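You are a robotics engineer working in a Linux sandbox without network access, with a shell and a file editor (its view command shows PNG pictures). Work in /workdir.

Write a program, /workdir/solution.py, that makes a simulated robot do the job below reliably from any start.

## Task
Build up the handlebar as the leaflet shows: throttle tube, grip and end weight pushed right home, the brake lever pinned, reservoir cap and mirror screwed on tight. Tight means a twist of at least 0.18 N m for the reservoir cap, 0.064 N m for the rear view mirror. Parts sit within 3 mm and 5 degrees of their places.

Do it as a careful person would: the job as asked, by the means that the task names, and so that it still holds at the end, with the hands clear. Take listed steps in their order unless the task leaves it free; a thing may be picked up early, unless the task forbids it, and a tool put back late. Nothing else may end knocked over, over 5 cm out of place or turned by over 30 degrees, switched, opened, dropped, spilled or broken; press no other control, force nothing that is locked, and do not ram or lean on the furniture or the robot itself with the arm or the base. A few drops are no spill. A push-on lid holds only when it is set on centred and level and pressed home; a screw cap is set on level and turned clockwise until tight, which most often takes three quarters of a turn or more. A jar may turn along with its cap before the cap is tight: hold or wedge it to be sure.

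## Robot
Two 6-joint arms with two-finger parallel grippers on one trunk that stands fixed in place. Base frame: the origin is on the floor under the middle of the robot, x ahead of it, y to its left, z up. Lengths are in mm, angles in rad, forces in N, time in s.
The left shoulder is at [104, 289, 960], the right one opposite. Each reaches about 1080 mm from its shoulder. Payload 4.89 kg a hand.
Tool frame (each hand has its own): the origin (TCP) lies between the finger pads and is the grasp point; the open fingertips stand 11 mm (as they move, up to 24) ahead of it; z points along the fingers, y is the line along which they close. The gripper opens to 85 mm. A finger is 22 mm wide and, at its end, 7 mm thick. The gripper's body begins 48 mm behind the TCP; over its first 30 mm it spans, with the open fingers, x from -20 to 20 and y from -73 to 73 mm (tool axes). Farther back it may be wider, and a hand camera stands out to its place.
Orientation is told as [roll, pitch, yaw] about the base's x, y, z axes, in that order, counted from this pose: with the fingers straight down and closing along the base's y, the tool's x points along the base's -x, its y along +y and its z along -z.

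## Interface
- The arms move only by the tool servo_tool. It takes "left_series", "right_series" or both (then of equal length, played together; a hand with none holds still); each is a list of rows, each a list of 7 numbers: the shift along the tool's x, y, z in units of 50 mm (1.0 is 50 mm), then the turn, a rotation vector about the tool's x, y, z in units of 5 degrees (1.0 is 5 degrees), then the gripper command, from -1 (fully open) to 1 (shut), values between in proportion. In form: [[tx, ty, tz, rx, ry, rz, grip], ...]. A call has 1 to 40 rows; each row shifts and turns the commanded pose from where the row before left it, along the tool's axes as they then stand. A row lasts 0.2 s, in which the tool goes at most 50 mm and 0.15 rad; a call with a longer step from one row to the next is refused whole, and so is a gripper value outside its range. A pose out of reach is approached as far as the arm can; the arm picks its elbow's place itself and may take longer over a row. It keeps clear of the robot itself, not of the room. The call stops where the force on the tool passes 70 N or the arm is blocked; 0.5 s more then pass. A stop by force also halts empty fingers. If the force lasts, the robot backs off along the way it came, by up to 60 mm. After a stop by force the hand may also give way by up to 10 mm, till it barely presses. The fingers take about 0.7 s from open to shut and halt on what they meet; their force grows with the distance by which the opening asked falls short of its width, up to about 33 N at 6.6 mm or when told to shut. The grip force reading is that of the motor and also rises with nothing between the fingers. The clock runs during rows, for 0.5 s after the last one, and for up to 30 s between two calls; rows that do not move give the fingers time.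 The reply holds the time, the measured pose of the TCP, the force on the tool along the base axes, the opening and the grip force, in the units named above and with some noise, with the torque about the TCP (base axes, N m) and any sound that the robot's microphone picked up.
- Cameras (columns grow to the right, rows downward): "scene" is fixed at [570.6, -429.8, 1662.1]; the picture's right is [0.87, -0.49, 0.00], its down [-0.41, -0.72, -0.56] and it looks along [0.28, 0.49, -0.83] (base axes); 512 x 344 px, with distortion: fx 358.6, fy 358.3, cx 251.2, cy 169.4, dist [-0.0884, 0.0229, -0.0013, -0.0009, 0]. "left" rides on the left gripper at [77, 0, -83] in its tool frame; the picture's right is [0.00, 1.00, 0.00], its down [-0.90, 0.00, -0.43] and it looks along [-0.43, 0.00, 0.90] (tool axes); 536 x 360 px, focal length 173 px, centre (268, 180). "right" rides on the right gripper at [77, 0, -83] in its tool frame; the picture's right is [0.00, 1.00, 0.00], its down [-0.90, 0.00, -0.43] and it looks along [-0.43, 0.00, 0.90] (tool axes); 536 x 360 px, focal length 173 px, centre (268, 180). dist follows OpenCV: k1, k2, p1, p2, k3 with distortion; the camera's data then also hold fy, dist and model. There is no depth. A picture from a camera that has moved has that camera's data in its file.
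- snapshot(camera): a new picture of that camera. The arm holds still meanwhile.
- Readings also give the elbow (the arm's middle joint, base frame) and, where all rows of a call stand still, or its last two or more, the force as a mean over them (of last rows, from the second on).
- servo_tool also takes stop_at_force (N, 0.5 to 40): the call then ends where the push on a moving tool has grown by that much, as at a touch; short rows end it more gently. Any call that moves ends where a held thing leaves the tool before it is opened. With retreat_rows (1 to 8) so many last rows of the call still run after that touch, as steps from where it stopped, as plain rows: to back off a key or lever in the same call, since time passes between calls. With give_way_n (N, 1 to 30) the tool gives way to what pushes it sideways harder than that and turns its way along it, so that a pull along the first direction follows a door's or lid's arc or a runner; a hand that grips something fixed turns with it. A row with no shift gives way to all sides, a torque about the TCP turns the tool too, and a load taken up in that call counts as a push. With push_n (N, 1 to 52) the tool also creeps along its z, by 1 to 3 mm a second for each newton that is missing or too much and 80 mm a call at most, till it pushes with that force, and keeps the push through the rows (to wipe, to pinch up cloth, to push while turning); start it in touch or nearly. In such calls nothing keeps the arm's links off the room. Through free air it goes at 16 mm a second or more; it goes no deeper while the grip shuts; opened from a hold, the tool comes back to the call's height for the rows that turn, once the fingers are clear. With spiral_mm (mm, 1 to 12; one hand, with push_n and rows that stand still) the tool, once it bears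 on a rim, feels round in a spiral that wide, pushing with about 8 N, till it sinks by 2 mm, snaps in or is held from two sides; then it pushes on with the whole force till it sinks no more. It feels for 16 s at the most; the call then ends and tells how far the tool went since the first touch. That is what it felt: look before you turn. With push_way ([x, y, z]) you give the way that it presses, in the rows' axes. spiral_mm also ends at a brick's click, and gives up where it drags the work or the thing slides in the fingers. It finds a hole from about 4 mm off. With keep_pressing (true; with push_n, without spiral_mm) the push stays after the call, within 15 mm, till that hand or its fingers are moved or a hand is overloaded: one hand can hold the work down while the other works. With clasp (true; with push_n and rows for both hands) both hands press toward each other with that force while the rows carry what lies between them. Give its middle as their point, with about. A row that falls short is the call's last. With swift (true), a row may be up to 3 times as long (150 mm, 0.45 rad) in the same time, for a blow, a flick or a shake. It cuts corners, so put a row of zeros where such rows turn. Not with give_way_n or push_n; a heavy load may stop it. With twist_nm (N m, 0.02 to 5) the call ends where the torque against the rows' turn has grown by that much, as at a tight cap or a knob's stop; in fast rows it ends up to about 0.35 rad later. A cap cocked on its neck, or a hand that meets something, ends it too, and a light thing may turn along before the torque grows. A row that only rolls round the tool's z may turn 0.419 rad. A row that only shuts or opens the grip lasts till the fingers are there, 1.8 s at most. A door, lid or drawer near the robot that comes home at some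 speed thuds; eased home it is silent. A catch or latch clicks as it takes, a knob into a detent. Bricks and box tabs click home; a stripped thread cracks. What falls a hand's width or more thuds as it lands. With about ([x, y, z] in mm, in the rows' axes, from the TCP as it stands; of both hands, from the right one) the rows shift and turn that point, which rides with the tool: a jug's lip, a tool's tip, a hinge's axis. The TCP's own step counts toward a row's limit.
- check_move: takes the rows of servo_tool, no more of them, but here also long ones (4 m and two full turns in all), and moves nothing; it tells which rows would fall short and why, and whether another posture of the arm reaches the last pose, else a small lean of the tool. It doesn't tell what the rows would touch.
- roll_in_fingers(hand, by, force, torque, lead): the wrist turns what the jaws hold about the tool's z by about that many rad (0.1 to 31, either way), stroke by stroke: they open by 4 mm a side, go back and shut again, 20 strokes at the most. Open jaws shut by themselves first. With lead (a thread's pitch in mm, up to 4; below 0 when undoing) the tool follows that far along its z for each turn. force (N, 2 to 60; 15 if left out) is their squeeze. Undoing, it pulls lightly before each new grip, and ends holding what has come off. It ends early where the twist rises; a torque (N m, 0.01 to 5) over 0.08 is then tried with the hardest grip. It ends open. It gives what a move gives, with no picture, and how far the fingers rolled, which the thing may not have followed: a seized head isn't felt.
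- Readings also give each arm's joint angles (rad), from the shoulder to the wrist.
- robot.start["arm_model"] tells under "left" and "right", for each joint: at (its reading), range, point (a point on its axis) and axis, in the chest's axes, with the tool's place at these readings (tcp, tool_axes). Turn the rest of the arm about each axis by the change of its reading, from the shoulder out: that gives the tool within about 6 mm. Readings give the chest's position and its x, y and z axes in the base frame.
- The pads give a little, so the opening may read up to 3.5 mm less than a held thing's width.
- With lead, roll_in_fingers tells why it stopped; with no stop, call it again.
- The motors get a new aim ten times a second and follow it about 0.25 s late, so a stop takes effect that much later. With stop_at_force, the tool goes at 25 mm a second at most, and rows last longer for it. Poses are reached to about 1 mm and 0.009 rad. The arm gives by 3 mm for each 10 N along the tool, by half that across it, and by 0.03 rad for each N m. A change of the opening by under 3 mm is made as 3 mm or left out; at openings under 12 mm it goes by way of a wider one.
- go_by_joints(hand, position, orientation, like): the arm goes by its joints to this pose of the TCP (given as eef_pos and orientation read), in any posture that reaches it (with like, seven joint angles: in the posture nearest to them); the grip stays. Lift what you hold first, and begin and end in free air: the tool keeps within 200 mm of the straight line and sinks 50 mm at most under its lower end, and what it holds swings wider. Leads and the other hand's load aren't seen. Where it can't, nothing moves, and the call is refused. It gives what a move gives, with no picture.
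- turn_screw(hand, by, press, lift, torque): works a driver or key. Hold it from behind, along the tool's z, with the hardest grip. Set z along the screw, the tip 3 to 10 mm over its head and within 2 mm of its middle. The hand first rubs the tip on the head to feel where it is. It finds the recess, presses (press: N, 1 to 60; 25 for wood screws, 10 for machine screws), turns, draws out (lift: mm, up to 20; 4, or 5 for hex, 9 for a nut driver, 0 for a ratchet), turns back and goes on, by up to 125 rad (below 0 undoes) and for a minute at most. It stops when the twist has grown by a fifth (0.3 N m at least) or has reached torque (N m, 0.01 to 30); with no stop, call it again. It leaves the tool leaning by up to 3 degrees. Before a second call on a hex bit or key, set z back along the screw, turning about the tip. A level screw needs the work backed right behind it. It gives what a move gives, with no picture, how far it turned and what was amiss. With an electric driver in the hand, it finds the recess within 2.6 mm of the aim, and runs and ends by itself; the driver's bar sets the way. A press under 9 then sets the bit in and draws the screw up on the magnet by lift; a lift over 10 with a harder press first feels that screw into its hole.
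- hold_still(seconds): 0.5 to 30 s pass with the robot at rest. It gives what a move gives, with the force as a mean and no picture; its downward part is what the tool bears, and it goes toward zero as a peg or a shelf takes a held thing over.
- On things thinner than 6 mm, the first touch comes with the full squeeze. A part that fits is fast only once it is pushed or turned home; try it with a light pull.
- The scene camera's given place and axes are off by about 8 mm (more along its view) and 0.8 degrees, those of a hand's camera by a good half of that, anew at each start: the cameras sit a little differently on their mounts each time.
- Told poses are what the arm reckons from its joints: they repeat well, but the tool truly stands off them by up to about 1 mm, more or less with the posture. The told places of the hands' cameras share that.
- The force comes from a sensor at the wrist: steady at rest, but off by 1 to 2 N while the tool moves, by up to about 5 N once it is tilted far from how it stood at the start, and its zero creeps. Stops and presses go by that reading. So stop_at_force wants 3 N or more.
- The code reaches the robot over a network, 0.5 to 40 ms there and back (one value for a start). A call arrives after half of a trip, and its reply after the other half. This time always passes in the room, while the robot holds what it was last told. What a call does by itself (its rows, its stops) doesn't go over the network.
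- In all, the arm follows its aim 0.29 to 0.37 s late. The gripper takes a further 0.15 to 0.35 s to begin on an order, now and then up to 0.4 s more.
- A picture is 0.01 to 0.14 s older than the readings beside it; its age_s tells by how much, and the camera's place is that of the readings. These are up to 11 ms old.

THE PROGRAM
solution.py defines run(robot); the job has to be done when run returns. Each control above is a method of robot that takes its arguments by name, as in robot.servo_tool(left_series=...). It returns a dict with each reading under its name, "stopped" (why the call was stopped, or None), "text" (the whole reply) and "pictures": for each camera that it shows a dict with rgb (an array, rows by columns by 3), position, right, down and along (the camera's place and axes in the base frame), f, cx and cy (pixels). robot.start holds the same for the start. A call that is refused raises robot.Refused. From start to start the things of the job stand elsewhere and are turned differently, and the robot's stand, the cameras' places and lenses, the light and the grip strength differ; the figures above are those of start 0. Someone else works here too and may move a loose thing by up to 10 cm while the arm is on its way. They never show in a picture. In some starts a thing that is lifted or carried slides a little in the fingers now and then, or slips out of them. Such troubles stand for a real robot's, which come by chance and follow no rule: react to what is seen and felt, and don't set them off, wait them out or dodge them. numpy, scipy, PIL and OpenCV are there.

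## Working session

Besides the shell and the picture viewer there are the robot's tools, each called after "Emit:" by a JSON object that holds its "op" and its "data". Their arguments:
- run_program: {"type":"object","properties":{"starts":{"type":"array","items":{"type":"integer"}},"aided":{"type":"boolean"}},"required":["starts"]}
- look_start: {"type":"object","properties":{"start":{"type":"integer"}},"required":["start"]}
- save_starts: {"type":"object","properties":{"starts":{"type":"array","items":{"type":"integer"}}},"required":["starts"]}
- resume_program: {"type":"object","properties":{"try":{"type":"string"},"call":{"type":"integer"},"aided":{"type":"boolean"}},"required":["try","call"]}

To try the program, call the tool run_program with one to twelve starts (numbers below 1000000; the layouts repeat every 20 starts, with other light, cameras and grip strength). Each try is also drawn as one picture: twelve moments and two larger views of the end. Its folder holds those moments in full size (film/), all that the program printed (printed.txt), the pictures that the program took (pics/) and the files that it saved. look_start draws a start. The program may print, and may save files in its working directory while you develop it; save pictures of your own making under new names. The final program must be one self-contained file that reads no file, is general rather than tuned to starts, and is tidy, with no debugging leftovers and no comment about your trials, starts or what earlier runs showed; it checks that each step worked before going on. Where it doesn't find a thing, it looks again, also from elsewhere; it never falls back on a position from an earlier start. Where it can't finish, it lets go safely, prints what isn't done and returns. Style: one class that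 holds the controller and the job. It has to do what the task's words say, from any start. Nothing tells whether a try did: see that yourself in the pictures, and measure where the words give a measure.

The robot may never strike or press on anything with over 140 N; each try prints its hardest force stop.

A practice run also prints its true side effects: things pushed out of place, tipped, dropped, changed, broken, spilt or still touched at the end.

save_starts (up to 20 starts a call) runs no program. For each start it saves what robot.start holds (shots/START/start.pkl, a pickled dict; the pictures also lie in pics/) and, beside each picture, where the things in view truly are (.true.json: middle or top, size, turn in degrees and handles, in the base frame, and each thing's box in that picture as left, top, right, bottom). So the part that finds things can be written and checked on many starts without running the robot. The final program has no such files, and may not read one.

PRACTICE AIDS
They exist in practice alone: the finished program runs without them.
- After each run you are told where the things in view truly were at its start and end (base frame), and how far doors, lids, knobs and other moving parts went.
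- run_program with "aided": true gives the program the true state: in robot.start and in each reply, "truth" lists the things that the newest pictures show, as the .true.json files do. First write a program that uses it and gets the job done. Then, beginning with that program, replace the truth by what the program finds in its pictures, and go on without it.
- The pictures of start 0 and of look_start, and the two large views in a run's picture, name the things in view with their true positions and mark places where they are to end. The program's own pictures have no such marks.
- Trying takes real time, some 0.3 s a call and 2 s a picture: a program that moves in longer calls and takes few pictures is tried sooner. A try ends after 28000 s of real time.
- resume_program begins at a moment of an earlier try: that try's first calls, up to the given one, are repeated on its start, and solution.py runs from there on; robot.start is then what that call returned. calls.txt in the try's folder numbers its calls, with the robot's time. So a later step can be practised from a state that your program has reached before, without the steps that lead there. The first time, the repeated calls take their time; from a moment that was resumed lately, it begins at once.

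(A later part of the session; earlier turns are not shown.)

```bash
cd /workdir; sed -n 251,490p src/g_job.py; cat src/z_run.py; cat go.sh mk.sh ed.py l.sh res.py; ls dev; cat dev/*.py | head -120
```

```text
    def feed(self, name, force, enough):
        """Moves a held part in along its axis till it meets force, feeling round the mouth till it is in far enough."""
        thing, axis = self.things[name], self.home(name)[:3, 2]
        hand, start = thing.hand, self.tool(thing.hand)
        for aside in [X * 0, *ring(X * 0, axis, 1.3, 6)]:
            if aside.any():
                gap = (self.tool(hand) - start)[:3, 3] @ axis + 6
                self.slide(hand, shift(axis * 6) @ self.tool(hand))
                self.slide(hand, shift(axis * gap + aside) @ start)
            self.push(hand, -axis, self.offset(name)[0][2] + (-5 if name in SLID else 3), force)
            if self.offset(name)[0][2] < enough:
                return True
        return False

    def straighten(self, name):
        """Turns a held part that has started along the bar square to it, about its leading end."""
        thing = self.things[name]
        self.slide(thing.hand, self.aligned(thing, Y * -self.offset(name)[0][2]), 2)

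    def start_grip(self):
        """Hangs the grip's mouth on the bar's end, lets it spring back to round and works it onto the tube.

        Once the tube is in it, it no longer gives; the hand then takes firm hold and rolls up clear of the holders.
        """
        hand, axis = self.things["grip"].hand, self.home("grip")[:3, 2]
        self.slide(hand, self.aligned(self.things["grip"], Y * -117.7), 2, stop_at_force=3)
        self.opening[hand] = EASED
        self.follow(hand, [shift(axis * -k * k / 70) @ self.tool(hand) for k in range(12)])
        for _ in range(4):
            self.check_hold(self.things["grip"], [self.snap(hand), self.snap(OTHER[hand])])
            depth = self.offset("grip")[0][2]
            if depth < 108:
                break
            self.straighten("grip")
            self.push(hand, -axis, 6 if depth > 115.5 else 13, 5, 1.5)
        self.set_fingers(hand, self.grasp[hand].squeeze)
        if self.width(hand) < EASED - 1.5:
            self.slide(hand, shift(axis * 25) @ self.tool(hand), 4)
            raise RuntimeError("the grip did not get onto the tube")
        self.set_fingers(hand, 0)
        self.slide(hand, twist(axis * -15, self.home("grip")[:3, 3]) @ self.tool(hand), 6)
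        return True

    def seat_lever(self):
        """Lays the lever's eye on the lower jaw and moves it into the corner of the perch, where the holes meet."""
        hand, axes = self.things["lever"].hand, self.things["jig"].pose[:3, :3]
        for axis, way, force in ((2, -1, 3), (1, 1, 7), (0, -1, 4)):
            for _ in range(2):
                self.push(hand, way * axes[:, axis], abs(self.offset("lever")[0][axis]) + 4, force, 2)
                if way * self.offset("lever")[0][axis] > -1:
                    break
            if abs(self.offset("lever")[0][axis]) > 2.5:
                self.slide(hand, shift(axes @ (1, -30 - self.offset("lever")[0][1], 0.5)) @ self.tool(hand), 4)
                return False
            if axis == 2:
                self.slide(hand, shift(Z * 0.4) @ self.tool(hand))
        return True

    def set_in(self, name):
        """Carries a held part to the jig and sets it in, lining it up anew if it does not go."""
        hand = self.things[name].hand
        self.bring(self.things[name], *self.home_stop(name))
        for _ in range(3):
            self.line_up(name)
            ready = self.tool(hand)
            if name in ("grip", "lever"):
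                entered = self.start_grip() if name == "grip" else self.seat_lever()
            else:
                entered = self.feed(name, *ENTRY[name])
            if entered:
                return
            self.slide(hand, ready, 4)
        raise RuntimeError(f"the {name} does not go in")

    def push_home(self, name):
        """Pushes a held part along the bar till it stops, the last bit slowly."""
        hand, axis = self.things[name].hand, self.home(name)[:3, 2]
        if self.offset(name)[1] > 2:
            self.straighten(name)
        depth = self.offset(name)[0][2]
        if depth < 7 or not self.push(hand, -axis, depth - 5, 16):
            self.push(hand, -axis, 16, 13, 1)

    def fetch(self, name, views):
        """Takes a part from where it is, be that part way in, and brings it home."""
        thing, started = self.things[name], self.depth_left(name) is not None
        if started and name in SLID:
            plan = self.plan(name, [(thing.pose, self.home(name)[:3, 3] - thing.pose[:3, 3])], PUSHING.get(name))
        else:
            away = self.things["jig"].pose[:3, :3] @ (PARTS[name].ready * (1, 1, name != "lever")) if started else LIFT
            plan = self.plan(name, [(thing.pose, away), self.home_stop(name)])
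        if plan is None:
            self.move_over(name, views)
            return
        self.take(name, plan, views)
        if not (started and name in SLID):
            self.lift(thing, away)
            self.set_in(name)
        if name in SLID:
            self.push_home(name)
        self.let_go(plan.hand)

    def press(self, name):
        """Presses a part that has started on its way down, with shut fingertips."""
        thing, top = self.things[name], Z * cloud(name)[:, 2].max()
        spot = carry(thing.pose, top * (name != "diaphragm") + Z * 3 * (name == "diaphragm")) + Z * (fingertip(0) + 12)
        obstacles = self.obstacles("left", (name, "right"))
        tools = [(self.spare(hand, [tool]) + 5 * self.clearance(hand, [shift(Z * -14) @ tool], 0, obstacles), hand, tool)
                 for hand in HANDS for tool in (shift(spot) @ twist(Z * yaw) @ DOWN for yaw in range(0, 360, 45))]
        _, hand, tool = max(tools, key=lambda entry_: entry_[0])
        self.park(OTHER[hand])
        self.set_fingers(hand, 0)
        self.go(hand, tool)
        self.push(hand, -Z, 16 + self.depth_left(name), 12, 1.5)
        self.back_off(hand)

    # ---- Screwing parts tight

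    def screw(self, name, views):
        """Takes a part that stands on its thread straight from above and turns it till it is tight."""
        plan = self.plan(name, [(self.things[name].pose, LIFT, 0)])
        if plan is None:
            raise RuntimeError(f"no hand reaches the {name} from above")
        if name == "cap":
            self.screw_cap(plan, views)
        else:
            self.screw_mirror(plan, views)
        self.tight.add(name)

    def screw_cap(self, plan, views):
        hand, cap = plan.hand, self.things["cap"]
        self.take("cap", plan, views)
        cap.pose, cap.hand = self.home("cap"), None
        for _ in range(4):
            self.reply.update(self.robot.roll_in_fingers(hand=hand, by=8, force=25, torque=0.3, lead=2.4))
            self.opening[hand] = self.width(hand)
            if "torque" in (self.reply["stopped"] or ""):
                self.let_go(hand)
                return
        raise RuntimeError("the cap does not get tight")

    def raised(self, hand, tool):
        """A tool pose lifted over the mirror, leaning as far toward the shoulder as the arm needs to reach it."""
        axis = unit(np.cross(tool[:3, 3] - self.shoulders[hand], Z))
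        poses = [shift(Z * (52 + 0.7 * lean)) @ twist(axis * lean, tool[:3, 3]) @ tool for lean in range(0, 21, 4)]
        return next((pose for pose in poses if self.spare(hand, [pose]) > 10), poses[-1])

    def screw_mirror(self, plan, views):
        """Turns the mirror by its head in half turns; between them the open hand rises over it and rolls back."""
        hand, mirror, stem = plan.hand, self.things["mirror"], self.home("mirror")[:3, 3]
        self.take("mirror", plan, views)
        tool = self.tool(hand)
        for _ in range(12):
            room = int(np.clip(150 - self.posture(hand, tool)[1], 2, 180))
            stroke = [twist(Z * -turn, stem) @ tool for turn in range(2, room + 1, 2)]
            if self.follow(hand, stroke, twist_nm=0.12):
                self.follow(hand, [self.tool(hand) @ twist(Z * 0.2 * step) for step in (1, 2, 3, 3, 3)])
                if abs(self.reply[hand + "_moment"][2]) > 0.12:
                    self.let_go(hand)
                    return
                tool = self.tool(hand)
                continue
            tool = twist(Z * 180, stem) @ stroke[-1]
            self.set_fingers(hand, 60)
            self.slide(hand, self.raised(hand, stroke[-1]), 12)
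            self.slide(hand, self.raised(hand, tool), 45)
            self.slide(hand, tool, stop_at_force=6)
            mirror.pose = inverse(tool) @ stroke[-1] @ mirror.pose
            self.close_on("mirror", hand, plan.grasp)
        raise RuntimeError("the mirror does not get tight")

    # ---- The job

    def free(self, hand):
        """Frees a hand after a step that went wrong, laying down what it may still hold."""
        thing, self.reserved[hand] = self.load(hand), []
        if thing and self.depth_left(thing.name) is None and self.width(hand) > self.grasp[hand].width - 4:
            self.set_fingers(hand, self.grasp[hand].squeeze)
            for pose in [*islice(self.resting_places(thing.name), 3), self.origin]:
                with suppress(RuntimeError):
                    self.bring(thing, pose, LIFT)
                    break
            self.push(hand, -Z, lowest(thing.name, inverse(self.things["board"].pose) @ self.where(thing)) - BENCH + 4, 3)
        if self.grasp[hand] or self.clearance(hand, [self.tool(hand)], self.width(hand), self.obstacles(hand)) < 15:
            self.let_go(hand)

    @contextmanager
    def attempt(self):
        try:
            yield
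        except (RuntimeError, self.robot.Refused) as trouble:
            print(f"Trying anew: {trouble}.")
            for hand in HANDS:
                self.free(hand)

    def lay_pin_ready(self):
        """A pin that lies behind the bar is moved to a handy place before the lever is in the way."""
        with self.attempt():
            if "pin" not in self.things or angle(self.things["pin"].pose[:3, 2], Z) > 20:
                self.move_over("pin", self.locate("pin"))

    def build(self, name):
        """Gets one part into its place, going by what it finds each time that it looks."""
        pressed = False
        for _ in range(10):
            with self.attempt():
                views = self.locate(name)
                started = self.depth_left(name) is not None
                if started and name in SCREWED - self.tight:
                    self.screw(name, views)
                elif self.seated(name):
                    self.done.add(name)
                    return
                elif started and name in ("pin", "diaphragm", "plate") and not pressed:
                    pressed = True
                    self.press(name)
                else:
                    pressed = False
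                    self.fetch(name, views)
        raise RuntimeError(f"the {name} is not in its place")

    def run(self):
        try:
            self.survey()
            for name in PARTS:
                if name == "lever":
                    self.lay_pin_ready()
                self.build(name)
        except (RuntimeError, self.robot.Refused) as trouble:
            print(f"Stopped: {trouble}. Not done: {', '.join(name for name in PARTS if name not in self.done)}.")
        for hand in HANDS:
            with suppress(RuntimeError):
                self.park(hand)


def run(robot):
    Handlebar(robot).run()
#!/bin/bash
# go.sh [TO] : apply /tmp/e.py (if present), dev build; a failed edit leaves a solution that stops at once
cd /workdir; echo 'def run(robot): print("BUILD FAILED")' > solution.py
if [ -f /tmp/e.py ]; then PYTHONPATH=. python3 /tmp/e.py || exit 1; mv /tmp/e.py /tmp/e_last.py; fi
./mk.sh dev/tail.py; [ -n "$1" ] && echo "TO='$1'" >> solution.py
(cd /tmp && python3 -c "exec(open('/workdir/solution.py').read())") && echo BUILT $(date +%H:%M)
#!/bin/bash
# mk.sh [tail]
cd /workdir; cat src/[a-y]_*.py > lib.py; cat lib.py ${1:-src/z_run.py} > solution.py
def sub(p,a,b):
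    p=p if '/' in p else [f for f in __import__('glob').glob('src/'+p+'_*.py')][0]
    s=open(p).read(); assert s.count(a)==1,(p,s.count(a),a); open(p,'w').write(s.replace(a,b))
def between(p,a,b,new):
    p=p if '/' in p else [f for f in __import__('glob').glob('src/'+p+'_*.py')][0]
    s=open(p).read(); i=s.index(a); j=s.index(b,i) if b else len(s); open(p,'w').write(s[:i]+new+s[j:])
#!/bin/bash
# l.sh run grep [cut] : short log
cd /workdir; grep -v '^  \|scan True\|confirm at\|^Traceback' runs/$1/log.txt | grep -E "${2:-.}" | grep -v 'let_go\| free \|move_over at' | sed -E 's/ +/ /g; s/\[ /[/g; s/\. / /g; s/\.\]/]/g; s/ \]/]/g; s/^\[[0-9]+ (v[0-9]+) [0-9]+s\]/\1/; s/; the commanded pose.*//; s/check_hold/hold/' | cut -c1-${3:-130}
# res.py run_dir part : dev solution that resumes at a part's start
import sys,pickle,zlib,base64,subprocess,os
subprocess.run(['./mk.sh','dev/tail.py']); d=sys.argv[1]
n,st=pickle.load(open(f'runs/{d}/state_{sys.argv[2]}.pkl','rb'))
s=open('solution.py').read().replace("STATE = None","STATE = %r"%base64.b64encode(zlib.compress(pickle.dumps(st))).decode()).replace("FROM = None","FROM = %r"%sys.argv[2])
s=s.replace("lens = robot.start[\"pictures\"][\"left\"]","lens = dict(f=172.8,cx=268,cy=180)").replace('robot.start["arm_model"][hand]["point"][0]','(60,SIDE[hand]*420,0)')
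s+=''.join(open(f).read() for f in sys.argv[3:])
open('solution.py','w').write(s); print('own call',n); os.system(f"wc -l runs/{d}/calls.txt")
base.py
e1.py
e10.py
e11.py
e12.py
e13.py
e14.py
e15.py
e16.py
e17.py
e18.py
e19.py
e2.py
e20.py
e21.py
e22.py
e23.py
e24.py
e25.py
e3.py
e4.py
e5.py
e6.py
e7.py
e8.py
e9.py
kin.py
mot.py
tail.py
tail1.py
vis0.py
x1.py
x2.py
import numpy as np, cv2, pickle, time
from scipy.spatial.transform import Rotation as Rot

R0 = np.diag([-1.0, 1.0, -1.0])
def unit(v):
    v = np.asarray(v, float); return v / np.linalg.norm(v)
def rpy(r=0, p=0, y=0):
    return Rot.from_euler('xyz', [r, p, y], degrees=True).as_matrix() @ R0
def frame(z, x):
    z = unit(z); x = unit(np.asarray(x, float) - z * np.dot(x, z)); return np.column_stack([x, np.cross(z, x), z])
CAM = np.array([77.0, 0, -83]); CAMA = unit([-0.431, 0, 0.9024]); CAMD = unit([-0.9024, 0, -0.431])
def campose(pos, along, down):
    a = unit(along); d = unit(np.asarray(down, float) - a * np.dot(down, a))
    C = np.column_stack([np.cross(d, a), d, a]); T = np.column_stack([[0, 1, 0], CAMD, CAMA])
    R = C @ T.T
    return np.asarray(pos, float) - R @ CAM, R

class Dev:
    def __init__(s, robot):
        s.r = robot; s.last = robot.start; s.grip = {'left': -1.0, 'right': -1.0}; s.n = 0
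        s.rd = dict(robot.start)
    def upd(s, o):
        s.last = o; s.rd.update({k: v for k, v in o.items() if k != 'pictures'}); return o
    def pose(s, h):
        return np.array(s.rd[h + '_eef_pos'], float), Rot.from_euler('xyz', s.rd[h + '_orientation']).as_matrix() @ R0
    def F(s, h): return np.array(s.rd[h + '_contact_force'])
    def rows(s, h, p1, R1, step=45, ang=0.14, start=None):
        p0, Ra = start if start is not None else s.pose(h)
        if R1 is None: R1 = Ra
        rv = Rot.from_matrix(Ra.T @ R1).as_rotvec(); d = np.asarray(p1, float) - p0
        n = max(1, int(np.ceil(max(np.linalg.norm(d) / step, np.linalg.norm(rv) / ang))))
        out = []
        for i in range(n):
            Ri = Ra @ Rot.from_rotvec(rv * i / n).as_matrix()
            out.append([*(Ri.T @ d / n / 50), *(np.degrees(rv / n) / 5), s.grip[h]])
        return [[float(x) for x in r] for r in out]
    def servo(s, h, rows, **k):
        return s.upd(s.r.servo_tool(**{h + '_series': rows}, **k))
    def move(s, h, p, R=None, step=45, ang=0.14, v=True, **k):
        rows = s.rows(h, p, R, step, ang)
        for i in range(0, len(rows), 40):
            o = s.servo(h, rows[i:i + 40], **k)
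            if o['stopped']: break
        q, Q = s.pose(h)
        if v: print(f"move {h} t={o['time_s']} to {np.round(p,1)} err {np.round(q-p,1)} rot {np.round(Rot.from_matrix(Q@(Q if R is None else R).T).as_rotvec(degrees=True),2)} F {s.F(h)} M {s.rd[h+'_moment']} w {s.rd[h+'_grip_width']} stop {o['stopped']}")
        return o
    def width(s, h, w, n=1):
        s.grip[h] = float(np.clip(1 - 2 * w / 85.0, -1, 1))
        o = s.servo(h, [[0, 0, 0, 0, 0, 0, s.grip[h]]] * n)
        print('grip', h, w, s.rd[h + '_grip_width'], s.rd[h + '_finger_force'], s.F(h), o['time_s'])
        return o
    def snap(s, c, name=None):
        o = s.upd(s.r.snapshot(camera=c)); p = dict(o['pictures'][c])
        if c != 'scene': p['tcp'], p['R'] = s.pose(c); p['w'] = s.rd[c + '_grip_width']
        p['truth'] = o.get('truth')
        s.n += 1
        if name: pickle.dump(p, open(f'{name}.pkl', 'wb'))
        return p
    def look(s, h, pos, target, down, name=None):
        p, R = campose(pos, np.asarray(target, float) - pos, down)
        s.move(h, p, R); return s.snap(h, name)
def run(robot):
    d = Dev(robot)
    print([m for m in dir(robot) if not m.startswith('_')])
    print(robot.start.get('truth'))
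    p, R = d.pose('left'); d.move('left', [560, 480, 1100], rpy())
    print(d.last['text']); print(d.last.keys(), d.last['pictures'].keys())
    # leaflet
    d.move('right', [750, -30, 1100], rpy())
    for i, (pos, tg) in enumerate([([830, -30, 1080], [1080, -30, 850]), ([900, -30, 1050], [1080, -30, 880])]):
        d.look('right', np.array(pos, float), tg, [1, 0, 1], f'leaf{i}')
    d.move('right', [820, -30, 1000], rpy()); d.snap('right', 'top0')
    print(d.last['text'])
    d.move('right', [820, 30, 930], rpy()); d.snap('right', 'top1')
    d.snap('scene', 'scene')
def run(robot):
    d = D2(robot); B = np.array([804, -30, 754.]); h = 'right'; R = rpy(0, 0, -90); L = 'left'
    p, Q = d.pose(h)
    d.go(h, p + [0, -6, 0], None, step=2, stop_at_force=14); d.say(h, 'pull'); d.truth('grip tube')
    d.go(h, p + [0, 6, 0], None, step=2, stop_at_force=35); d.say(h, 'push'); d.truth('grip tube')
    p, Q = d.pose(h)
    d.go(h, p + [0, -6, 0], None, step=2, stop_at_force=14); d.say(h, 'pull'); d.truth('grip tube')
    d.width(h, 55); d.go(h, d.pose(h)[0] - 60 * Q[:, 2] + [0, 0, 20]); d.truth('grip tube handlebar'); d.say(L, 'hold')
    d.go(h, B + [-115, -112, 120], R); d.go(h, B + [-115, -112, 50], R); d.go(h, B + [-115, -112, 34], R); d.width(h, 0); d.say(h, 'gripped')
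    d.go(h, B + [-115, -112, 110], R); c = d.truth('weight'); off = d.pose(h)[0] - B - c; print(off)
    d.go(h, B + [-115, -180, 110], R); g = d.truth('grip'); ax = np.array([g[0], 0, 80.3])
    d.go(h, B + ax + [0, -160, 0] + off, R); d.say(h, 'pre'); d.snap(h, 'w1')
    for y in [-150, -144, -138, -132, -126, -122, -119, -116, -113, -110]:
        d.go(h, B + ax + [0, y, 0] + off, R, step=3, stop_at_force=30); d.say(h, 'slide'); d.truth('weight')
        if d.last['stopped']: break
    p, Q = d.pose(h); d.snap(h, 'w2')
    d.go(h, p + [0, -6, 0], None, step=2, stop_at_force=14); d.say(h, 'pull'); d.truth('weight')
    d.go(h, p + [0, 6, 0], None, step=2, stop_at_force=35); d.say(h, 'push'); d.truth('weight')
    d.width(h, 55); d.go(h, d.pose(h)[0] + [0, 0, 80]); d.truth('weight handlebar')
def run(robot):
    d = D2(robot); B = np.array([804, -30, 754.]); h = 'right'; R = rpy(0, 0, -90); L = 'left'
    d.go(h, B + [1, -131, 92], R); d.width(h, 0); d.say(h, 'gripped'); d.truth('weight')
    p, Q = d.pose(h)
    d.go(h, p + [0, -4, 0], None, step=2, stop_at_force=10); d.say(h, 'pull'); d.truth('weight grip tube')
    for f in (10, 20, 30, 40):
        d.still(h, 8, push_n=f, push_way=[1, 0, 0]); d.say(h, f'push {f}'); print(d.last['text'][-400:]); d.truth('weight grip tube'); d.say(L, 'hold')
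    d.still(h, 2); d.say(h, 'rest')
    p, Q = d.pose(h)
    d.go(h, p + [0, -2, 0], None, step=2); d.say(h, 'pull'); d.truth('weight')
    d.go(h, p + [0, -5, 0], None, step=2, stop_at_force=10); d.say(h, 'pull'); d.truth('weight')
    d.still(h, 8, push_n=30, push_way=[1, 0, 0]); d.say(h, f'push {f}')
    d.width(h, 55); d.go(h, d.pose(h)[0] + [0, 0, 80]); d.truth('weight handlebar grip tube')
    d.go(h, B + [1, -60, 88], R); d.width(h, 0); d.say(h, 'gripped grip'); p, Q = d.pose(h)
    d.go(h, p + [0, -3, 0], None, step=2, stop_at_force=10); d.say(h, 'pull'); d.truth('weight grip tube')
    d.still(h, 8, push_n=35, push_way=[1, 0, 0]); d.say(h, f'push'); d.truth('weight grip tube')
    d.width(h, 55); d.go(h, d.pose(h)[0] + [0, 0, 80]); d.truth('weight handlebar grip tube')
def run(robot):
    d = D2(robot); B = np.array([804, -30, 754.]); h = 'right'; L = 'left'
    d.width(L, 55); d.go(L, B + [0, 156, 200]); d.go(L, B + [-200, 400, 300]); d.truth('handlebar')
    R = rpy(0, 0, -90 + 15); g = np.array([113.4, -212, 30]); hole = np.array([95, -165, 16.]); off = g - hole
    d.go(h, B + [113, -212, 160], R); d.width(h, 30); d.go(h, B + g + [0, 0, 30], R); d.go(h, B + g, R); d.width(h, 0); d.say(h, 'gripped'); d.truth('lever'); d.snap(h, 'l0')
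    d.go(h, B + g + [0, 0, 90], R); d.truth('lever'); d.snap(h, 'l1')
    d.go(h, B + off + [41, 20, 110], R); d.go(h, B + off + [41, 20, 86], R); d.say(h, 'above'); d.snap(h, 'l2')
    d.go(h, B + off + [41, 20, 76], R, step=1, stop_at_force=3); d.say(h, 'touch'); d.truth('lever'); d.snap(h, 'l3')
    z = d.pose(h)[0][2] - B[2] - off[2] + 0.3
```

```bash
cd /workdir; cat dev/tail.py; cat t19.py sh.py; cat t28.py; ls runs | tail -12
```

```text
import pickle, time, base64, zlib, traceback
np.set_printoptions(precision=1, suppress=True, linewidth=200)
NAMES={'throttle tube':'tube','rubber grip':'grip','bar end weight':'weight','brake lever':'lever','pivot pin':'pin','rubber diaphragm':'diaphragm','diaphragm plate':'plate','reservoir cap':'cap','rear view mirror':'mirror','handlebar leaflet':'leaflet','handlebar':'jig'}
class Spy:
    def __init__(s, robot): s.r = robot; s.start = robot.start; s.Refused = robot.Refused; s.n = 0; s.truth = {}
    def __getattr__(s, k):
        def f(**a):
            o = getattr(s.r, k)(**a); s.n += 1; s.last = o
            if k == 'snapshot':
                for t in o.get('truth') or []:
                    if t['name'] in NAMES: s.truth[NAMES[t['name']]] = (s.n, t)
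            else: s.moved = s.n
            return o
        return f
LOG = open('log.txt', 'w')
def log(*a): LOG.write(' '.join(str(x) for x in a) + '\n'); LOG.flush()
def mid(name, pose):
    P = np.vstack([p.points for p in SHAPES[name]]); return carry(pose, (P.min(0) + P.max(0)) / 2)
class Dev(Handlebar):
    cur = None; nv = 0
    def state(s):
        return dict(things={k: dict(vars(t)) for k, t in s.things.items()}, mounts={k: m.pose for k, m in s.mounts.items()}, wood=s.wood, opening=dict(s.opening),
                    extra={k: v for k, v in vars(s).items() if k in ('tight', 'done', 'origin')}, grasp={k: g and tuple(g) for k, g in s.grasp.items()})
    def restore(s, d):
        s.things = {k: SimpleNamespace(**t) for k, t in d['things'].items()}; s.wood = d['wood']; s.opening = d['opening']; s.done = set(BEFORE()); vars(s).update(d.get('extra', {}))
        for k, p in d['mounts'].items(): s.mounts[k].pose = p
    def snap(s, hand):
        v = super().snap(hand); s.nv += 1
        pickle.dump(dict(rgb=v.rgb.astype(np.uint8), camera=hand, state=s.state(), cur=s.cur, reply={**{k: x for k, x in s.reply.items() if k not in ('pictures', 'text', 'arm_model')}, 'truth': s.robot.last.get('truth')}), open(f'v{s.nv:03d}.pkl', 'wb'))
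        return v
    def follow(s, hand, poses, **k):
        r = super().follow(hand, poses, **k); t = s.reply.get('text', '')
        if (r and 'by as much as was asked' not in r and 'grew by the amount' not in r) or 'reach' in t or 'sound' in t or 'short' in t or 'leant' in t: log(f'[{s.robot.n}] STOP', hand, r, '|', [l for l in t.split('\n') if 'leant' in l or 'reach' in l or 'sound' in l or 'short' in l])
        e = (s.tool(hand) - poses[-1])[:3, 3]
        if not r and np.linalg.norm(e) > 3 and 'stop_at_force' not in k: log(f'[{s.robot.n}] MISS', hand, e, len(poses), )
        return r
    def let_go(s, hand):
        if s.cur == 'mirror': log('   F', s.force(hand), np.array(s.reply[hand + '_moment']).round(2).tolist())
        super().let_go(hand)
    def note(s, tag):
        t = s.things.get(s.cur); o = f"[{s.robot.n} v{s.nv} {s.reply['time_s']:.0f}s] {s.cur} {tag}"
        if t is not None and 'jig' in s.things:
            off, askew = s.offset(s.cur)
            o += f" off {off} {askew:.1f}" if np.linalg.norm(off) < 170 and (t.hand or s.depth_left(s.cur) is not None) else f" at {mid(s.cur, s.where(t)) - s.things['board'].pose[:3, 3]} tilt {angle(s.where(t)[:3, 2], Z):.0f}"
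            if hasattr(t, 'scores'): o += ' s' + ','.join(f'{x:.2f}/{c:.0f}'[1:] for x, c in zip(t.scores, t.counts))
            if t.hand: o += f" {t.hand[0]} w{s.width(t.hand)} F{s.force(t.hand)}"
            n, tr = s.robot.truth.get(s.cur, (-1, None))
            if n > s.robot.moved: o += f" ERR {mid(s.cur, s.where(t)) - tr['centre']} tilt {tr['tilt']}"
        log(o)
    def build(s, name):
        if name == TO: raise RuntimeError('dev stop')
        s.cur = name; pickle.dump((s.robot.moved, s.state()), open(f'state_{name}.pkl', 'wb')); t = time.process_time()
        try: return super().build(name)
        finally: log(f'== {name} cpu {time.process_time() - t:.0f}')
    def lay_pin_ready(s):
        if FROM in list(PARTS)[3:]: return
        s.cur = 'pin'; pickle.dump((s.robot.moved, s.state()), open('state_lay.pkl', 'wb')); super().lay_pin_ready()
def wrap(k):
    f = getattr(Dev, k)
    def g(s, *a, **kw):
        try: r = f(s, *a, **kw)
        except RuntimeError as e: s.note(f'{k} FAILED {e}'); raise
        s.note(k + (f' {r}' if isinstance(r, (bool, np.bool_)) else '')); return r
    setattr(Dev, k, g)
for k in 'locate confirm take check_hold line_up push feed move_over let_go scan ease_grip seat_lever start_grip press screw_cap screw_mirror free nudge straighten'.split():
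    if hasattr(Handlebar, k): wrap(k)
STATE = None
FROM = None
TO = None
def BEFORE(): return list(PARTS)[:list(PARTS).index(FROM.replace('lay', 'lever'))]
def run(robot):
    h = Dev(Spy(robot)); h.robot.moved = 0
    try:
        if STATE is None: h.run()
        else:
            h.restore(pickle.loads(zlib.decompress(base64.b64decode(STATE)))); h.survey = lambda: None
            build = h.build; skip = BEFORE()
            h.build = lambda name: skip.remove(name) if name in skip else build(name)
            h.run()
    except Exception: log(traceback.format_exc()); print('CRASH', traceback.format_exc()[-300:])
exec(open('off.py').read())
def load(run,i,n=9):
    h=Handlebar(Fake(n)); d=pickle.load(open(f'runs/{run}/v{i:03d}.pkl','rb')); st=d['state']
    h.things={k:SimpleNamespace(**t) for k,t in st['things'].items()}; h.wood=st['wood']; h.opening=st['opening']; vars(h).update(st.get('extra',{})); h.grasp={k:g and Grasp(*g) for k,g in st.get('grasp',h.grasp).items()}
    for k,p in st['mounts'].items(): h.mounts[k].pose=p
    return h,mkview(h,f'runs/{run}/v{i:03d}.pkl')
def V(h,run,i): return mkview(h,f'runs/{run}/v{i:03d}.pkl')
def why(h,name,stop,grasps=None,top=1):
  part=PARTS[name]
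  for hand in HANDS:
    for gi,g in enumerate(grasps or part.grasps):
        st=h.stations(name,hand,g,*stop); best=None
        for cost,(tool,backed,away) in st[:12]:
            legs=[([tool,*h.line(hand,tool,backed,12)],g.opening),([tool,*h.line(hand,tool,away,25)],g.width)]
            gaps={k:round(min(h.clearance(hand,p,o,[(h.where(t),SHAPES[k])]) for p,o in legs),1) for k,t in h.things.items() if k!=name}
            if best is None or min(gaps.values())>best[0]: best=(min(gaps.values()),cost,tool,gaps)
        if best: print(hand[0],gi,len(st),round(best[1]),best[2][:3,2].round(1),{k:float(v) for k,v in best[3].items() if v<4})
# sh.py name run:i,i,i ... : crops with outlines
exec(open('t19.py').read())
name=sys.argv[1]; ims=[]; size=(268,180); sc=int(os.environ.get('SC',1))
for a in sys.argv[2:]:
    run,l=a.split(':')
    for i in map(int,l.split(',')):
        h,v=load(run,i); T=truths([v]).get(name); t=h.things.get(name)
        at=T['centre'] if T else carry(h.where(t,v),t.middle)
        im=draw(h,v,[t] if t and not os.environ.get('NO') else [],sc=sc,at=at,size=(400//sc,280//sc)); cv2.putText(im:=im.copy(),f'{run[-2:]}:{i}',(3,14),0,.5,(0,255,255)); ims.append(im)
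        print(run,i,v.camera[0],T and (T['centre'],T['tilt'],T['yaw']),'tool',h.tool(v.camera)[:3,3].round(),h.tool(v.camera)[:3,2].round(2))
tile(ims,min(len(ims),4))
exec(open('t19.py').read())
ims=[]; name=sys.argv[1]
for a in sys.argv[2:]:
    run,i=a.split(':'); i=int(i)
    h,v=load(run,i); a=V(h,run,i-1); v=V(h,run,i); t=h.things[name]; h.check_hold(t,[a,v]); t=h.things[name]
    T=truths([a,v])[name]; J=h.things['jig']; print(t.scores,t.counts,h.offset(name),'jig',J.pose[:3,3],turn_of(J.pose),J.scores,'err',centre(t,h.where(t))-T['centre'],T['tilt'],T['yaw'],'drift',(v.pose-v.tools[v.camera])[:3,3])
    ims+=[draw(h,x,[t,J,*[h.things[k] for k in ('tube',) if name=='grip']],sc=3,at=h.where(t)[:3,3],size=(135,170)) for x in (a,v)]
tile(ims,4)
052_start2
052_start20
052_start23
052_start37
052_start4
053_start16
054_start21
054_start22
054_start24
054_start5
054_start6
054_start8
```

```bash
cd /workdir; d=$(ls runs | grep '054' ); for r in $d; do echo == $r; ./l.sh $r 'anew|Stopped|build' 150 | tail -22; done
```

```text
== 054_start21
== 054_start22
== 054_start24
== 054_start5
== 054_start6
== 054_start8
```

```bash
cd /workdir; cat off.py; for r in 054_start22 054_start8; do echo == $r; ./l.sh $r 'FAILED|==|STOP|MISS' 150 | tail -22; cat runs/$r/printed.txt | tail -5; done
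```

```text
import os; os.environ['OMP_NUM_THREADS']='1'; os.environ['OPENBLAS_NUM_THREADS']='1'
import glob,pickle,time,json,sys
open('lib.py','w').write(''.join(open(f).read() for f in sorted(glob.glob('src/[a-y]_*.py'))))
exec(compile(open('lib.py').read(),'lib.py','exec'))
np.set_printoptions(precision=2,suppress=True,linewidth=170)
Y0={2:-130,7:-130,11:-130,18:-130,19:-130,1:-80,16:-80,0:70,17:170}
class Fake:
    """kinematics only"""
    class Refused(Exception): pass
    def __init__(s,n):
        s.start=pickle.load(open(f'shots/{n%20}/start.pkl','rb')); s.r={k:v for k,v in s.start.items() if k!='pictures'}; s.calls=0; s.rows=0
    def servo_tool(s,**k):
        for h in HANDS:
            rows=k.get(h+'_series')
            if not rows: continue
            T=shift(s.r[h+'_eef_pos']); T[:3,:3]=Rotation.from_euler('xyz',s.r[h+'_orientation']).as_matrix(); T=T@DOWN
            for r in rows:
                assert np.linalg.norm(r[:3])<=1.0001 and np.linalg.norm(r[3:6])*5<=(24 if np.linalg.norm(r[3:5])<1e-6 else 8.59),r
                T=T@shift(np.array(r[:3])*50)@twist(np.array(r[3:6])*5); s.r[h+'_grip_width']=(1-r[6])/2*85; s.rows+=1
            s.r[h+'_eef_pos']=T[:3,3]; s.r[h+'_orientation']=Rotation.from_matrix((T@inverse(DOWN))[:3,:3]).as_euler('xyz')
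        s.calls+=1; return dict(s.r)
    def snapshot(s,camera): return {'pictures':{camera:{'rgb':s.rgb}}}
def mkview(h,path):
    d=pickle.load(open(path,'rb')); h.reply.update(d['reply']); h.robot.rgb=d['rgb']; v=Handlebar.snap(h,d['camera']); v.d=d; return v
def thing(name,pose,hand=None): return SimpleNamespace(name=name,pose=pose,middle=cloud(name).mean(0),hand=hand)
def tile(ims, cols, out='v/a.png'):
    H = max(i.shape[0] for i in ims); W = max(i.shape[1] for i in ims)
    ims = [np.pad(i, ((0, H - i.shape[0]), (0, W - i.shape[1]), (0, 0))) for i in ims]
    while len(ims) % cols: ims.append(np.zeros_like(ims[0]))
    cv2.imwrite(out, np.vstack([np.hstack(ims[i:i + cols]) for i in range(0, len(ims), cols)]))
def draw(h,v,things,sc=2,at=None,size=(160,120),gain=.7,span=2):
    im=cv2.resize(np.clip(255*(v.rgb[:,:,::-1]/255)**gain,0,255).astype(np.uint8),None,fx=sc,fy=sc,interpolation=cv2.INTER_CUBIC)
    for t in things:
        P,N,C=h.outline(t,v)
        if not len(P): continue
        o,pl,_=h.edges(v,P,N,C,span); u=h.project(v,P)[0]
        for a,b,c in zip(u,o,pl):
            x,y=((a+.5)*sc-.5).round().astype(int); col=(255,0,255) if c<.25 else (0,255,0) if abs(b)<.6 else (0,0,255) if b>0 else (255,160,0)
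            im[y:y+1+(sc>3),x:x+1+(sc>3)]=col
    if at is not None:
        u=h.project(v,np.array(at,float))[0]; w,hh=size; x=int(np.clip(u[0]-w/2,0,536-w)); y=int(np.clip(u[1]-hh/2,0,360-hh)); im=im[y*sc:(y+hh)*sc,x*sc:(x+w)*sc]
    return im
NAMES={'throttle tube':'tube','rubber grip':'grip','bar end weight':'weight','brake lever':'lever','pivot pin':'pin','rubber diaphragm':'diaphragm','diaphragm plate':'plate','reservoir cap':'cap','rear view mirror':'mirror','handlebar leaflet':'leaflet','handlebar':'jig','handlebar board':'board'}
def truths(views):
    T={}
    for v in views:
        for t in v.d['reply'].get('truth') or []:
            if t['name'] in NAMES: T[NAMES[t['name']]]=t
    return T
def centre(t,pose=None):
    P=np.vstack([p.points for p in SHAPES[t.name]]); return carry(t.pose if pose is None else pose,(P.min(0)+P.max(0))/2)
def residuals(h,t,v,R,span=2):
    P,N,C=h.outline(t,v)
    if not len(P): return
    o,pl,sc=h.edges(v,P,N,C,span); W=h.where(t,v); L=carry(inverse(W),P); n=N@W[:3,:3]
    k=np.array([abs(distance(p,L))+(C!=p.colour)*9 for p in SHAPES[t.name]]).argmin(0)
    for i in set(k): 
        m=(k==i)&(pl>.3); R.setdefault((t.name,i),[]).append(np.c_[o,sc,n,L][m])
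def regress(R,round_=ROUND):
    for key in sorted(R):
        D=np.vstack(R[key]); o,sc,n=D[:,0],D[:,1],D[:,2:5]
        if len(o)<20: continue
        if key[0] in round_: A=np.c_[np.hypot(n[:,0],n[:,1]),np.maximum(-n[:,2],0)*-1,np.maximum(n[:,2],0)]; lab='r,z0,z1'
        else: A=np.stack([np.minimum(n,0),np.maximum(n,0)],-1).reshape(-1,6); lab='x0,x1,y0,y1,z0,z1'
        A=A*sc[:,None]; x=np.zeros(A.shape[1])
        for _ in range(8):
            w=1/(1+((o-A@x)/.4)**2); x=np.linalg.solve(A.T*w@A+np.eye(len(x))*3,A.T*w@o)
        p=SHAPES[key[0]][key[1]]; print(key,len(o),np.c_[p.points.min(0),p.points.max(0)].ravel().round(1).tolist(),lab,x.round(1),'mad',np.median(abs(o)).round(2),np.median(abs(o-A@x)).round(2))
== 054_start22
== tube cpu 6
[76] MISS right [-2.9 1.2 0.6] 17
[89] MISS left [-3.7 -1.1 0.3] 19
v37 grip hold FAILED the grip is not in the right hand off [-0 0.3 119.5] 0.9 s.05/115,.23/52 r w32.3 F[0 0.4 4.1] ERR [-54 -28.5 62] tilt 92
v37 grip start_grip FAILED the grip is not in the right hand off [-0 0.3 119.5] 0.9 s.05/115,.23/52 r w32.3 F[0 0.4 4.1] ERR [-54 -28.5 62] tilt 92
v47 grip move_over FAILED the right hand has no clear way off [-20.9 -32.9 95.1] 19.4 s.71/120 r w22.0 F[-0.3 -0.5 -1.3] ERR [0.5 -0.7 0] tilt 92
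v54 grip move_over FAILED the right hand has no clear way off [-22.1 -33.9 95.1] 19.2 s.72/121 r w23.6 F[0.2 0 -0.6] ERR [0.3 -0.8 -0.5] tilt 92
v61 grip move_over FAILED the right hand has no clear way off [-21.4 -33.6 94.8] 18.7 s.74/119 r w23.2 F[0 -0.4 -0.6] ERR [0.5 -0.6 -0.7] tilt 92
v68 grip move_over FAILED the right hand has no clear way off [-21 -33.8 93.4] 18.8 s.72/122 r w23.6 F[0.1 0.1 -0.5] ERR [-0.3 -0.2 0.6] tilt 92
v75 grip move_over FAILED the right hand has no clear way off [-21.5 -34.1 92.9] 18.5 s.72/125 r w23.6 F[0.1 -1 -1.2] ERR [-0.2 -0.8 0.1] tilt 92
v82 grip move_over FAILED the right hand has no clear way off [-20.9 -33.4 93.1] 19.1 s.73/123 r w23.6 F[-0.1 -0.3 -1.3] ERR [-0.4 -0.8 -0.3] tilt 92
v89 grip move_over FAILED the right hand has no clear way off [-21 -34.3 91.8] 19.0 s.72/118 r w23.2 F[-0.5 1 -1.2] ERR [0.5 -0.5 -0.2] tilt 92
v96 grip move_over FAILED the right hand has no clear way off [-21.2 -34.1 91.1] 18.4 s.73/120 r w23.9 F[0 -0.6 -1.4] ERR [-0.3 -1 -0.5] tilt 92
v103 grip move_over FAILED the right hand has no clear way off [-20.8 -33 90.2] 19.0 s.71/123 r w23.6 F[0 -0.9 -0.9] ERR [0.1 -0.9 -0.3] tilt 92
== grip cpu 130
Trying anew: the right hand has no clear way.
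Trying anew: the right hand has no clear way.
Trying anew: the right hand has no clear way.
Trying anew: the right hand has no clear way.
Stopped: the grip is not in its place. Not done: grip, weight, lever, pin, diaphragm, plate, cap, mirror.
== 054_start8
== tube cpu 6
v43 grip start_grip FAILED the grip did not get onto the tube off [0.1 0.6 137.9] 0.0 s.50/79,.64/46 r w28.0 F[-1.7 0.8 3]
[115] STOP right None | ['right hand out of reach, approached as far as the arm can: row 27 (row 27: the arm would meet the other arm; short by 15.0 m
[115] MISS right [8.8 -118.9 1] 37
[116] STOP right None | ['right hand out of reach, approached as far as the arm can: row 1 (row 1: the arm would meet the other arm; short by 13.0 mm 
[116] MISS right [9.2 -120.1 1.2] 11
v43 grip locate FAILED the right hand has no clear way at [-83.6 111.8 75.4] tilt 90 s.50/79,.64/46
v43 grip locate FAILED the right hand has no clear way at [-83.6 111.8 75.4] tilt 90 s.50/79,.64/46
v43 grip locate FAILED the right hand has no clear way at [-83.6 111.8 75.4] tilt 90 s.50/79,.64/46
v43 grip locate FAILED the right hand has no clear way at [-83.6 111.8 75.4] tilt 90 s.50/79,.64/46
v43 grip locate FAILED the right hand has no clear way at [-83.6 111.8 75.4] tilt 90 s.50/79,.64/46
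v43 grip locate FAILED the right hand has no clear way at [-83.6 111.8 75.4] tilt 90 s.50/79,.64/46
v43 grip locate FAILED the right hand has no clear way at [-83.6 111.8 75.4] tilt 90 s.50/79,.64/46
v43 grip locate FAILED the right hand has no clear way at [-83.6 111.8 75.4] tilt 90 s.50/79,.64/46
v43 grip locate FAILED the right hand has no clear way at [-83.6 111.8 75.4] tilt 90 s.50/79,.64/46
== grip cpu 19
Trying anew: the right hand has no clear way.
Trying anew: the right hand has no clear way.
Trying anew: the right hand has no clear way.
Trying anew: the right hand has no clear way.
Stopped: the grip is not in its place. Not done: grip, weight, lever, pin, diaphragm, plate, cap, mirror.
```

```bash
cd /workdir; ./l.sh 054_start22 grip 140 | head -50
```

```text
v27 grip locate at [-95.3 230.4 31.7] tilt 90 s.70/134,.75/133,.72/115 ERR [-0.3 0.3 0.8] tilt 90
v30 grip take at [-94.9 229.5 32.6] tilt 91 s.61/135,.67/135,.59/112,.69/159,.64/171,.60/154 r w29.3 F[-1 -0.3 -0.6]
v31 grip hold at [-95.5 229.4 61.5] tilt 90 s.75/119 r w29.3 F[0.9 -0.5 -1.2] ERR [0.5 -0.6 2.6] tilt 90
v33 grip hold off [-5 -15 135] 0.6 s.54/141,.61/55 r w29.3 F[-0.4 0.3 3.4] ERR [0.8 -0.1 1.3] tilt 90
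v35 grip hold off [-0.1 -0.7 134.7] 0.2 s.56/140,.61/58 r w29.3 F[-0.1 0.3 3.9] ERR [0.8 -0.8 1.1] tilt 90
v35 grip line_up off [0.5 0.1 133.3] 0.3 s.56/140,.61/58 r w29.3 F[-0.3 0.1 3.2]
v37 grip hold FAILED the grip is not in the right hand off [-0 0.3 119.5] 0.9 s.05/115,.23/52 r w32.3 F[0 0.4 4.1] ERR [-54 -28.5 62] tilt 9
v37 grip start_grip FAILED the grip is not in the right hand off [-0 0.3 119.5] 0.9 s.05/115,.23/52 r w32.3 F[0 0.4 4.1] ERR [-54 -28.5 62] 
v43 grip locate at [53 -147.1 20] tilt 92 s.73/125,.75/142,.57/125 ERR [0 -0.1 2.1] tilt 92
v46 grip take off [-56.8 -33.6 94.6] 19.5 s.70/124,.76/143,.56/126,.74/147,.67/184,.68/173 r w22.0 F[-0.7 -0.1 3.5]
v47 grip hold off [-20.9 -32.9 95.1] 19.4 s.71/120 r w22.0 F[-0.3 -0.5 -1.3] ERR [0.5 -0.7 0] tilt 92
v47 grip move_over FAILED the right hand has no clear way off [-20.9 -32.9 95.1] 19.4 s.71/120 r w22.0 F[-0.3 -0.5 -1.3] ERR [0.5 -0.7 0] ti
v47 grip push True off [-59 -34.1 94.5] 19.0 s.71/120 r w22.0 F[0.2 0.2 1.2]
v50 grip locate at [53.6 -147.2 18.9] tilt 91 s.50/124,.75/140,.65/122 ERR [0.6 -0.2 1] tilt 92
v53 grip take off [-58 -34.5 94.2] 19.0 s.44/126,.73/140,.59/124,.78/149,.69/180,.66/171 r w23.6 F[-0.9 -0.9 3.1]
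v54 grip hold off [-22.1 -33.9 95.1] 19.2 s.72/121 r w23.6 F[0.2 0 -0.6] ERR [0.3 -0.8 -0.5] tilt 92
v54 grip move_over FAILED the right hand has no clear way off [-22.1 -33.9 95.1] 19.2 s.72/121 r w23.6 F[0.2 0 -0.6] ERR [0.3 -0.8 -0.5] til
v54 grip push True off [-59.3 -34.3 94.3] 18.8 s.72/121 r w23.6 F[0.1 -0.6 -0.1]
v57 grip locate at [53.1 -146.9 19.1] tilt 91 s.50/122,.76/142,.65/123 ERR [0.1 0.1 1.2] tilt 92
v60 grip take off [-57.6 -33.9 94] 18.5 s.46/124,.75/142,.61/122,.76/148,.70/179,.66/172 r w23.2 F[-0.2 -0.6 2.9]
v61 grip hold off [-21.4 -33.6 94.8] 18.7 s.74/119 r w23.2 F[0 -0.4 -0.6] ERR [0.5 -0.6 -0.7] tilt 92
v61 grip move_over FAILED the right hand has no clear way off [-21.4 -33.6 94.8] 18.7 s.74/119 r w23.2 F[0 -0.4 -0.6] ERR [0.5 -0.6 -0.7] ti
v61 grip push True off [-59.8 -34.1 93.1] 18.7 s.74/119 r w23.2 F[-0.2 0.2 0.9]
v64 grip locate at [53.2 -145.4 18.8] tilt 91 s.49/126,.74/144,.63/122 ERR [0.2 -0.4 0.9] tilt 92
v67 grip take off [-58.3 -34.3 92.6] 18.6 s.46/123,.70/142,.61/125,.78/148,.69/185,.64/170 r w23.9 F[-1.3 0.3 3.8]
v68 grip hold off [-21 -33.8 93.4] 18.8 s.72/122 r w23.6 F[0.1 0.1 -0.5] ERR [-0.3 -0.2 0.6] tilt 92
v68 grip move_over FAILED the right hand has no clear way off [-21 -33.8 93.4] 18.8 s.72/122 r w23.6 F[0.1 0.1 -0.5] ERR [-0.3 -0.2 0.6] til
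v68 grip push True off [-59.1 -34.3 93.1] 18.8 s.72/122 r w23.6 F[-0.1 0.3 0.4]
v71 grip locate at [53 -145.5 19.6] tilt 91 s.50/124,.74/142,.61/121 ERR [0 -0.5 1.7] tilt 92
v74 grip take off [-57.6 -35 92.3] 18.4 s.48/119,.76/142,.53/124,.76/147,.68/178,.66/174 r w23.6 F[0.4 0 2.8]
v75 grip hold off [-21.5 -34.1 92.9] 18.5 s.72/125 r w23.6 F[0.1 -1 -1.2] ERR [-0.2 -0.8 0.1] tilt 92
v75 grip move_over FAILED the right hand has no clear way off [-21.5 -34.1 92.9] 18.5 s.72/125 r w23.6 F[0.1 -1 -1.2] ERR [-0.2 -0.8 0.1] ti
v75 grip push True off [-59.6 -34.9 93.1] 18.5 s.72/125 r w23.6 F[-0.2 -0.7 0.1]
v78 grip locate at [53.4 -145.5 19.2] tilt 91 s.51/123,.76/141,.64/121 ERR [0.4 -0.5 1.3] tilt 92
v81 grip take off [-57.8 -34.3 92.7] 19.0 s.45/123,.76/142,.63/123,.77/147,.70/181,.66/170 r w23.6 F[-1 -0.6 2.9]
v82 grip hold off [-20.9 -33.4 93.1] 19.1 s.73/123 r w23.6 F[-0.1 -0.3 -1.3] ERR [-0.4 -0.8 -0.3] tilt 92
v82 grip move_over FAILED the right hand has no clear way off [-20.9 -33.4 93.1] 19.1 s.73/123 r w23.6 F[-0.1 -0.3 -1.3] ERR [-0.4 -0.8 -0.3
v82 grip push True off [-59.7 -34.9 91.5] 18.6 s.73/123 r w23.6 F[-0.1 -0.6 1.1]
v85 grip locate at [53.7 -144 19.2] tilt 91 s.51/123,.75/142,.65/122 ERR [0.7 -0.1 1.3] tilt 92
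v88 grip take off [-57.1 -34.5 91.3] 18.9 s.46/123,.75/141,.58/123,.78/147,.71/180,.67/171 r w23.2 F[-0.9 -0.3 3.2]
v89 grip hold off [-21 -34.3 91.8] 19.0 s.72/118 r w23.2 F[-0.5 1 -1.2] ERR [0.5 -0.5 -0.2] tilt 92
v89 grip move_over FAILED the right hand has no clear way off [-21 -34.3 91.8] 19.0 s.72/118 r w23.2 F[-0.5 1 -1.2] ERR [0.5 -0.5 -0.2] tilt
v89 grip push True off [-59.1 -34.9 90.8] 18.6 s.72/118 r w23.2 F[0.2 -0.1 1.6]
v92 grip locate at [53.7 -143.5 19.1] tilt 91 s.53/122,.76/143,.64/124 ERR [0.7 -0.6 1.2] tilt 92
v95 grip take off [-57.6 -35.3 90.4] 18.2 s.46/118,.76/141,.62/123,.75/149,.67/178,.64/173 r w23.9 F[0.6 -0.1 2.2]
v96 grip hold off [-21.2 -34.1 91.1] 18.4 s.73/120 r w23.9 F[0 -0.6 -1.4] ERR [-0.3 -1 -0.5] tilt 92
v96 grip move_over FAILED the right hand has no clear way off [-21.2 -34.1 91.1] 18.4 s.73/120 r w23.9 F[0 -0.6 -1.4] ERR [-0.3 -1 -0.5] til
v96 grip push True off [-60.1 -35 89.8] 18.9 s.73/120 r w23.9 F[0.2 -0.5 0.3]
v99 grip locate at [52.9 -142.4 19.2] tilt 91 s.50/119,.74/141,.63/124 ERR [-0.1 -0.5 1.3] tilt 92
v102 grip take off [-57.3 -34 89.6] 18.8 s.43/120,.74/142,.58/123,.75/146,.68/178,.65/172 r w23.6 F[-0.3 -0.6 2.8]
```

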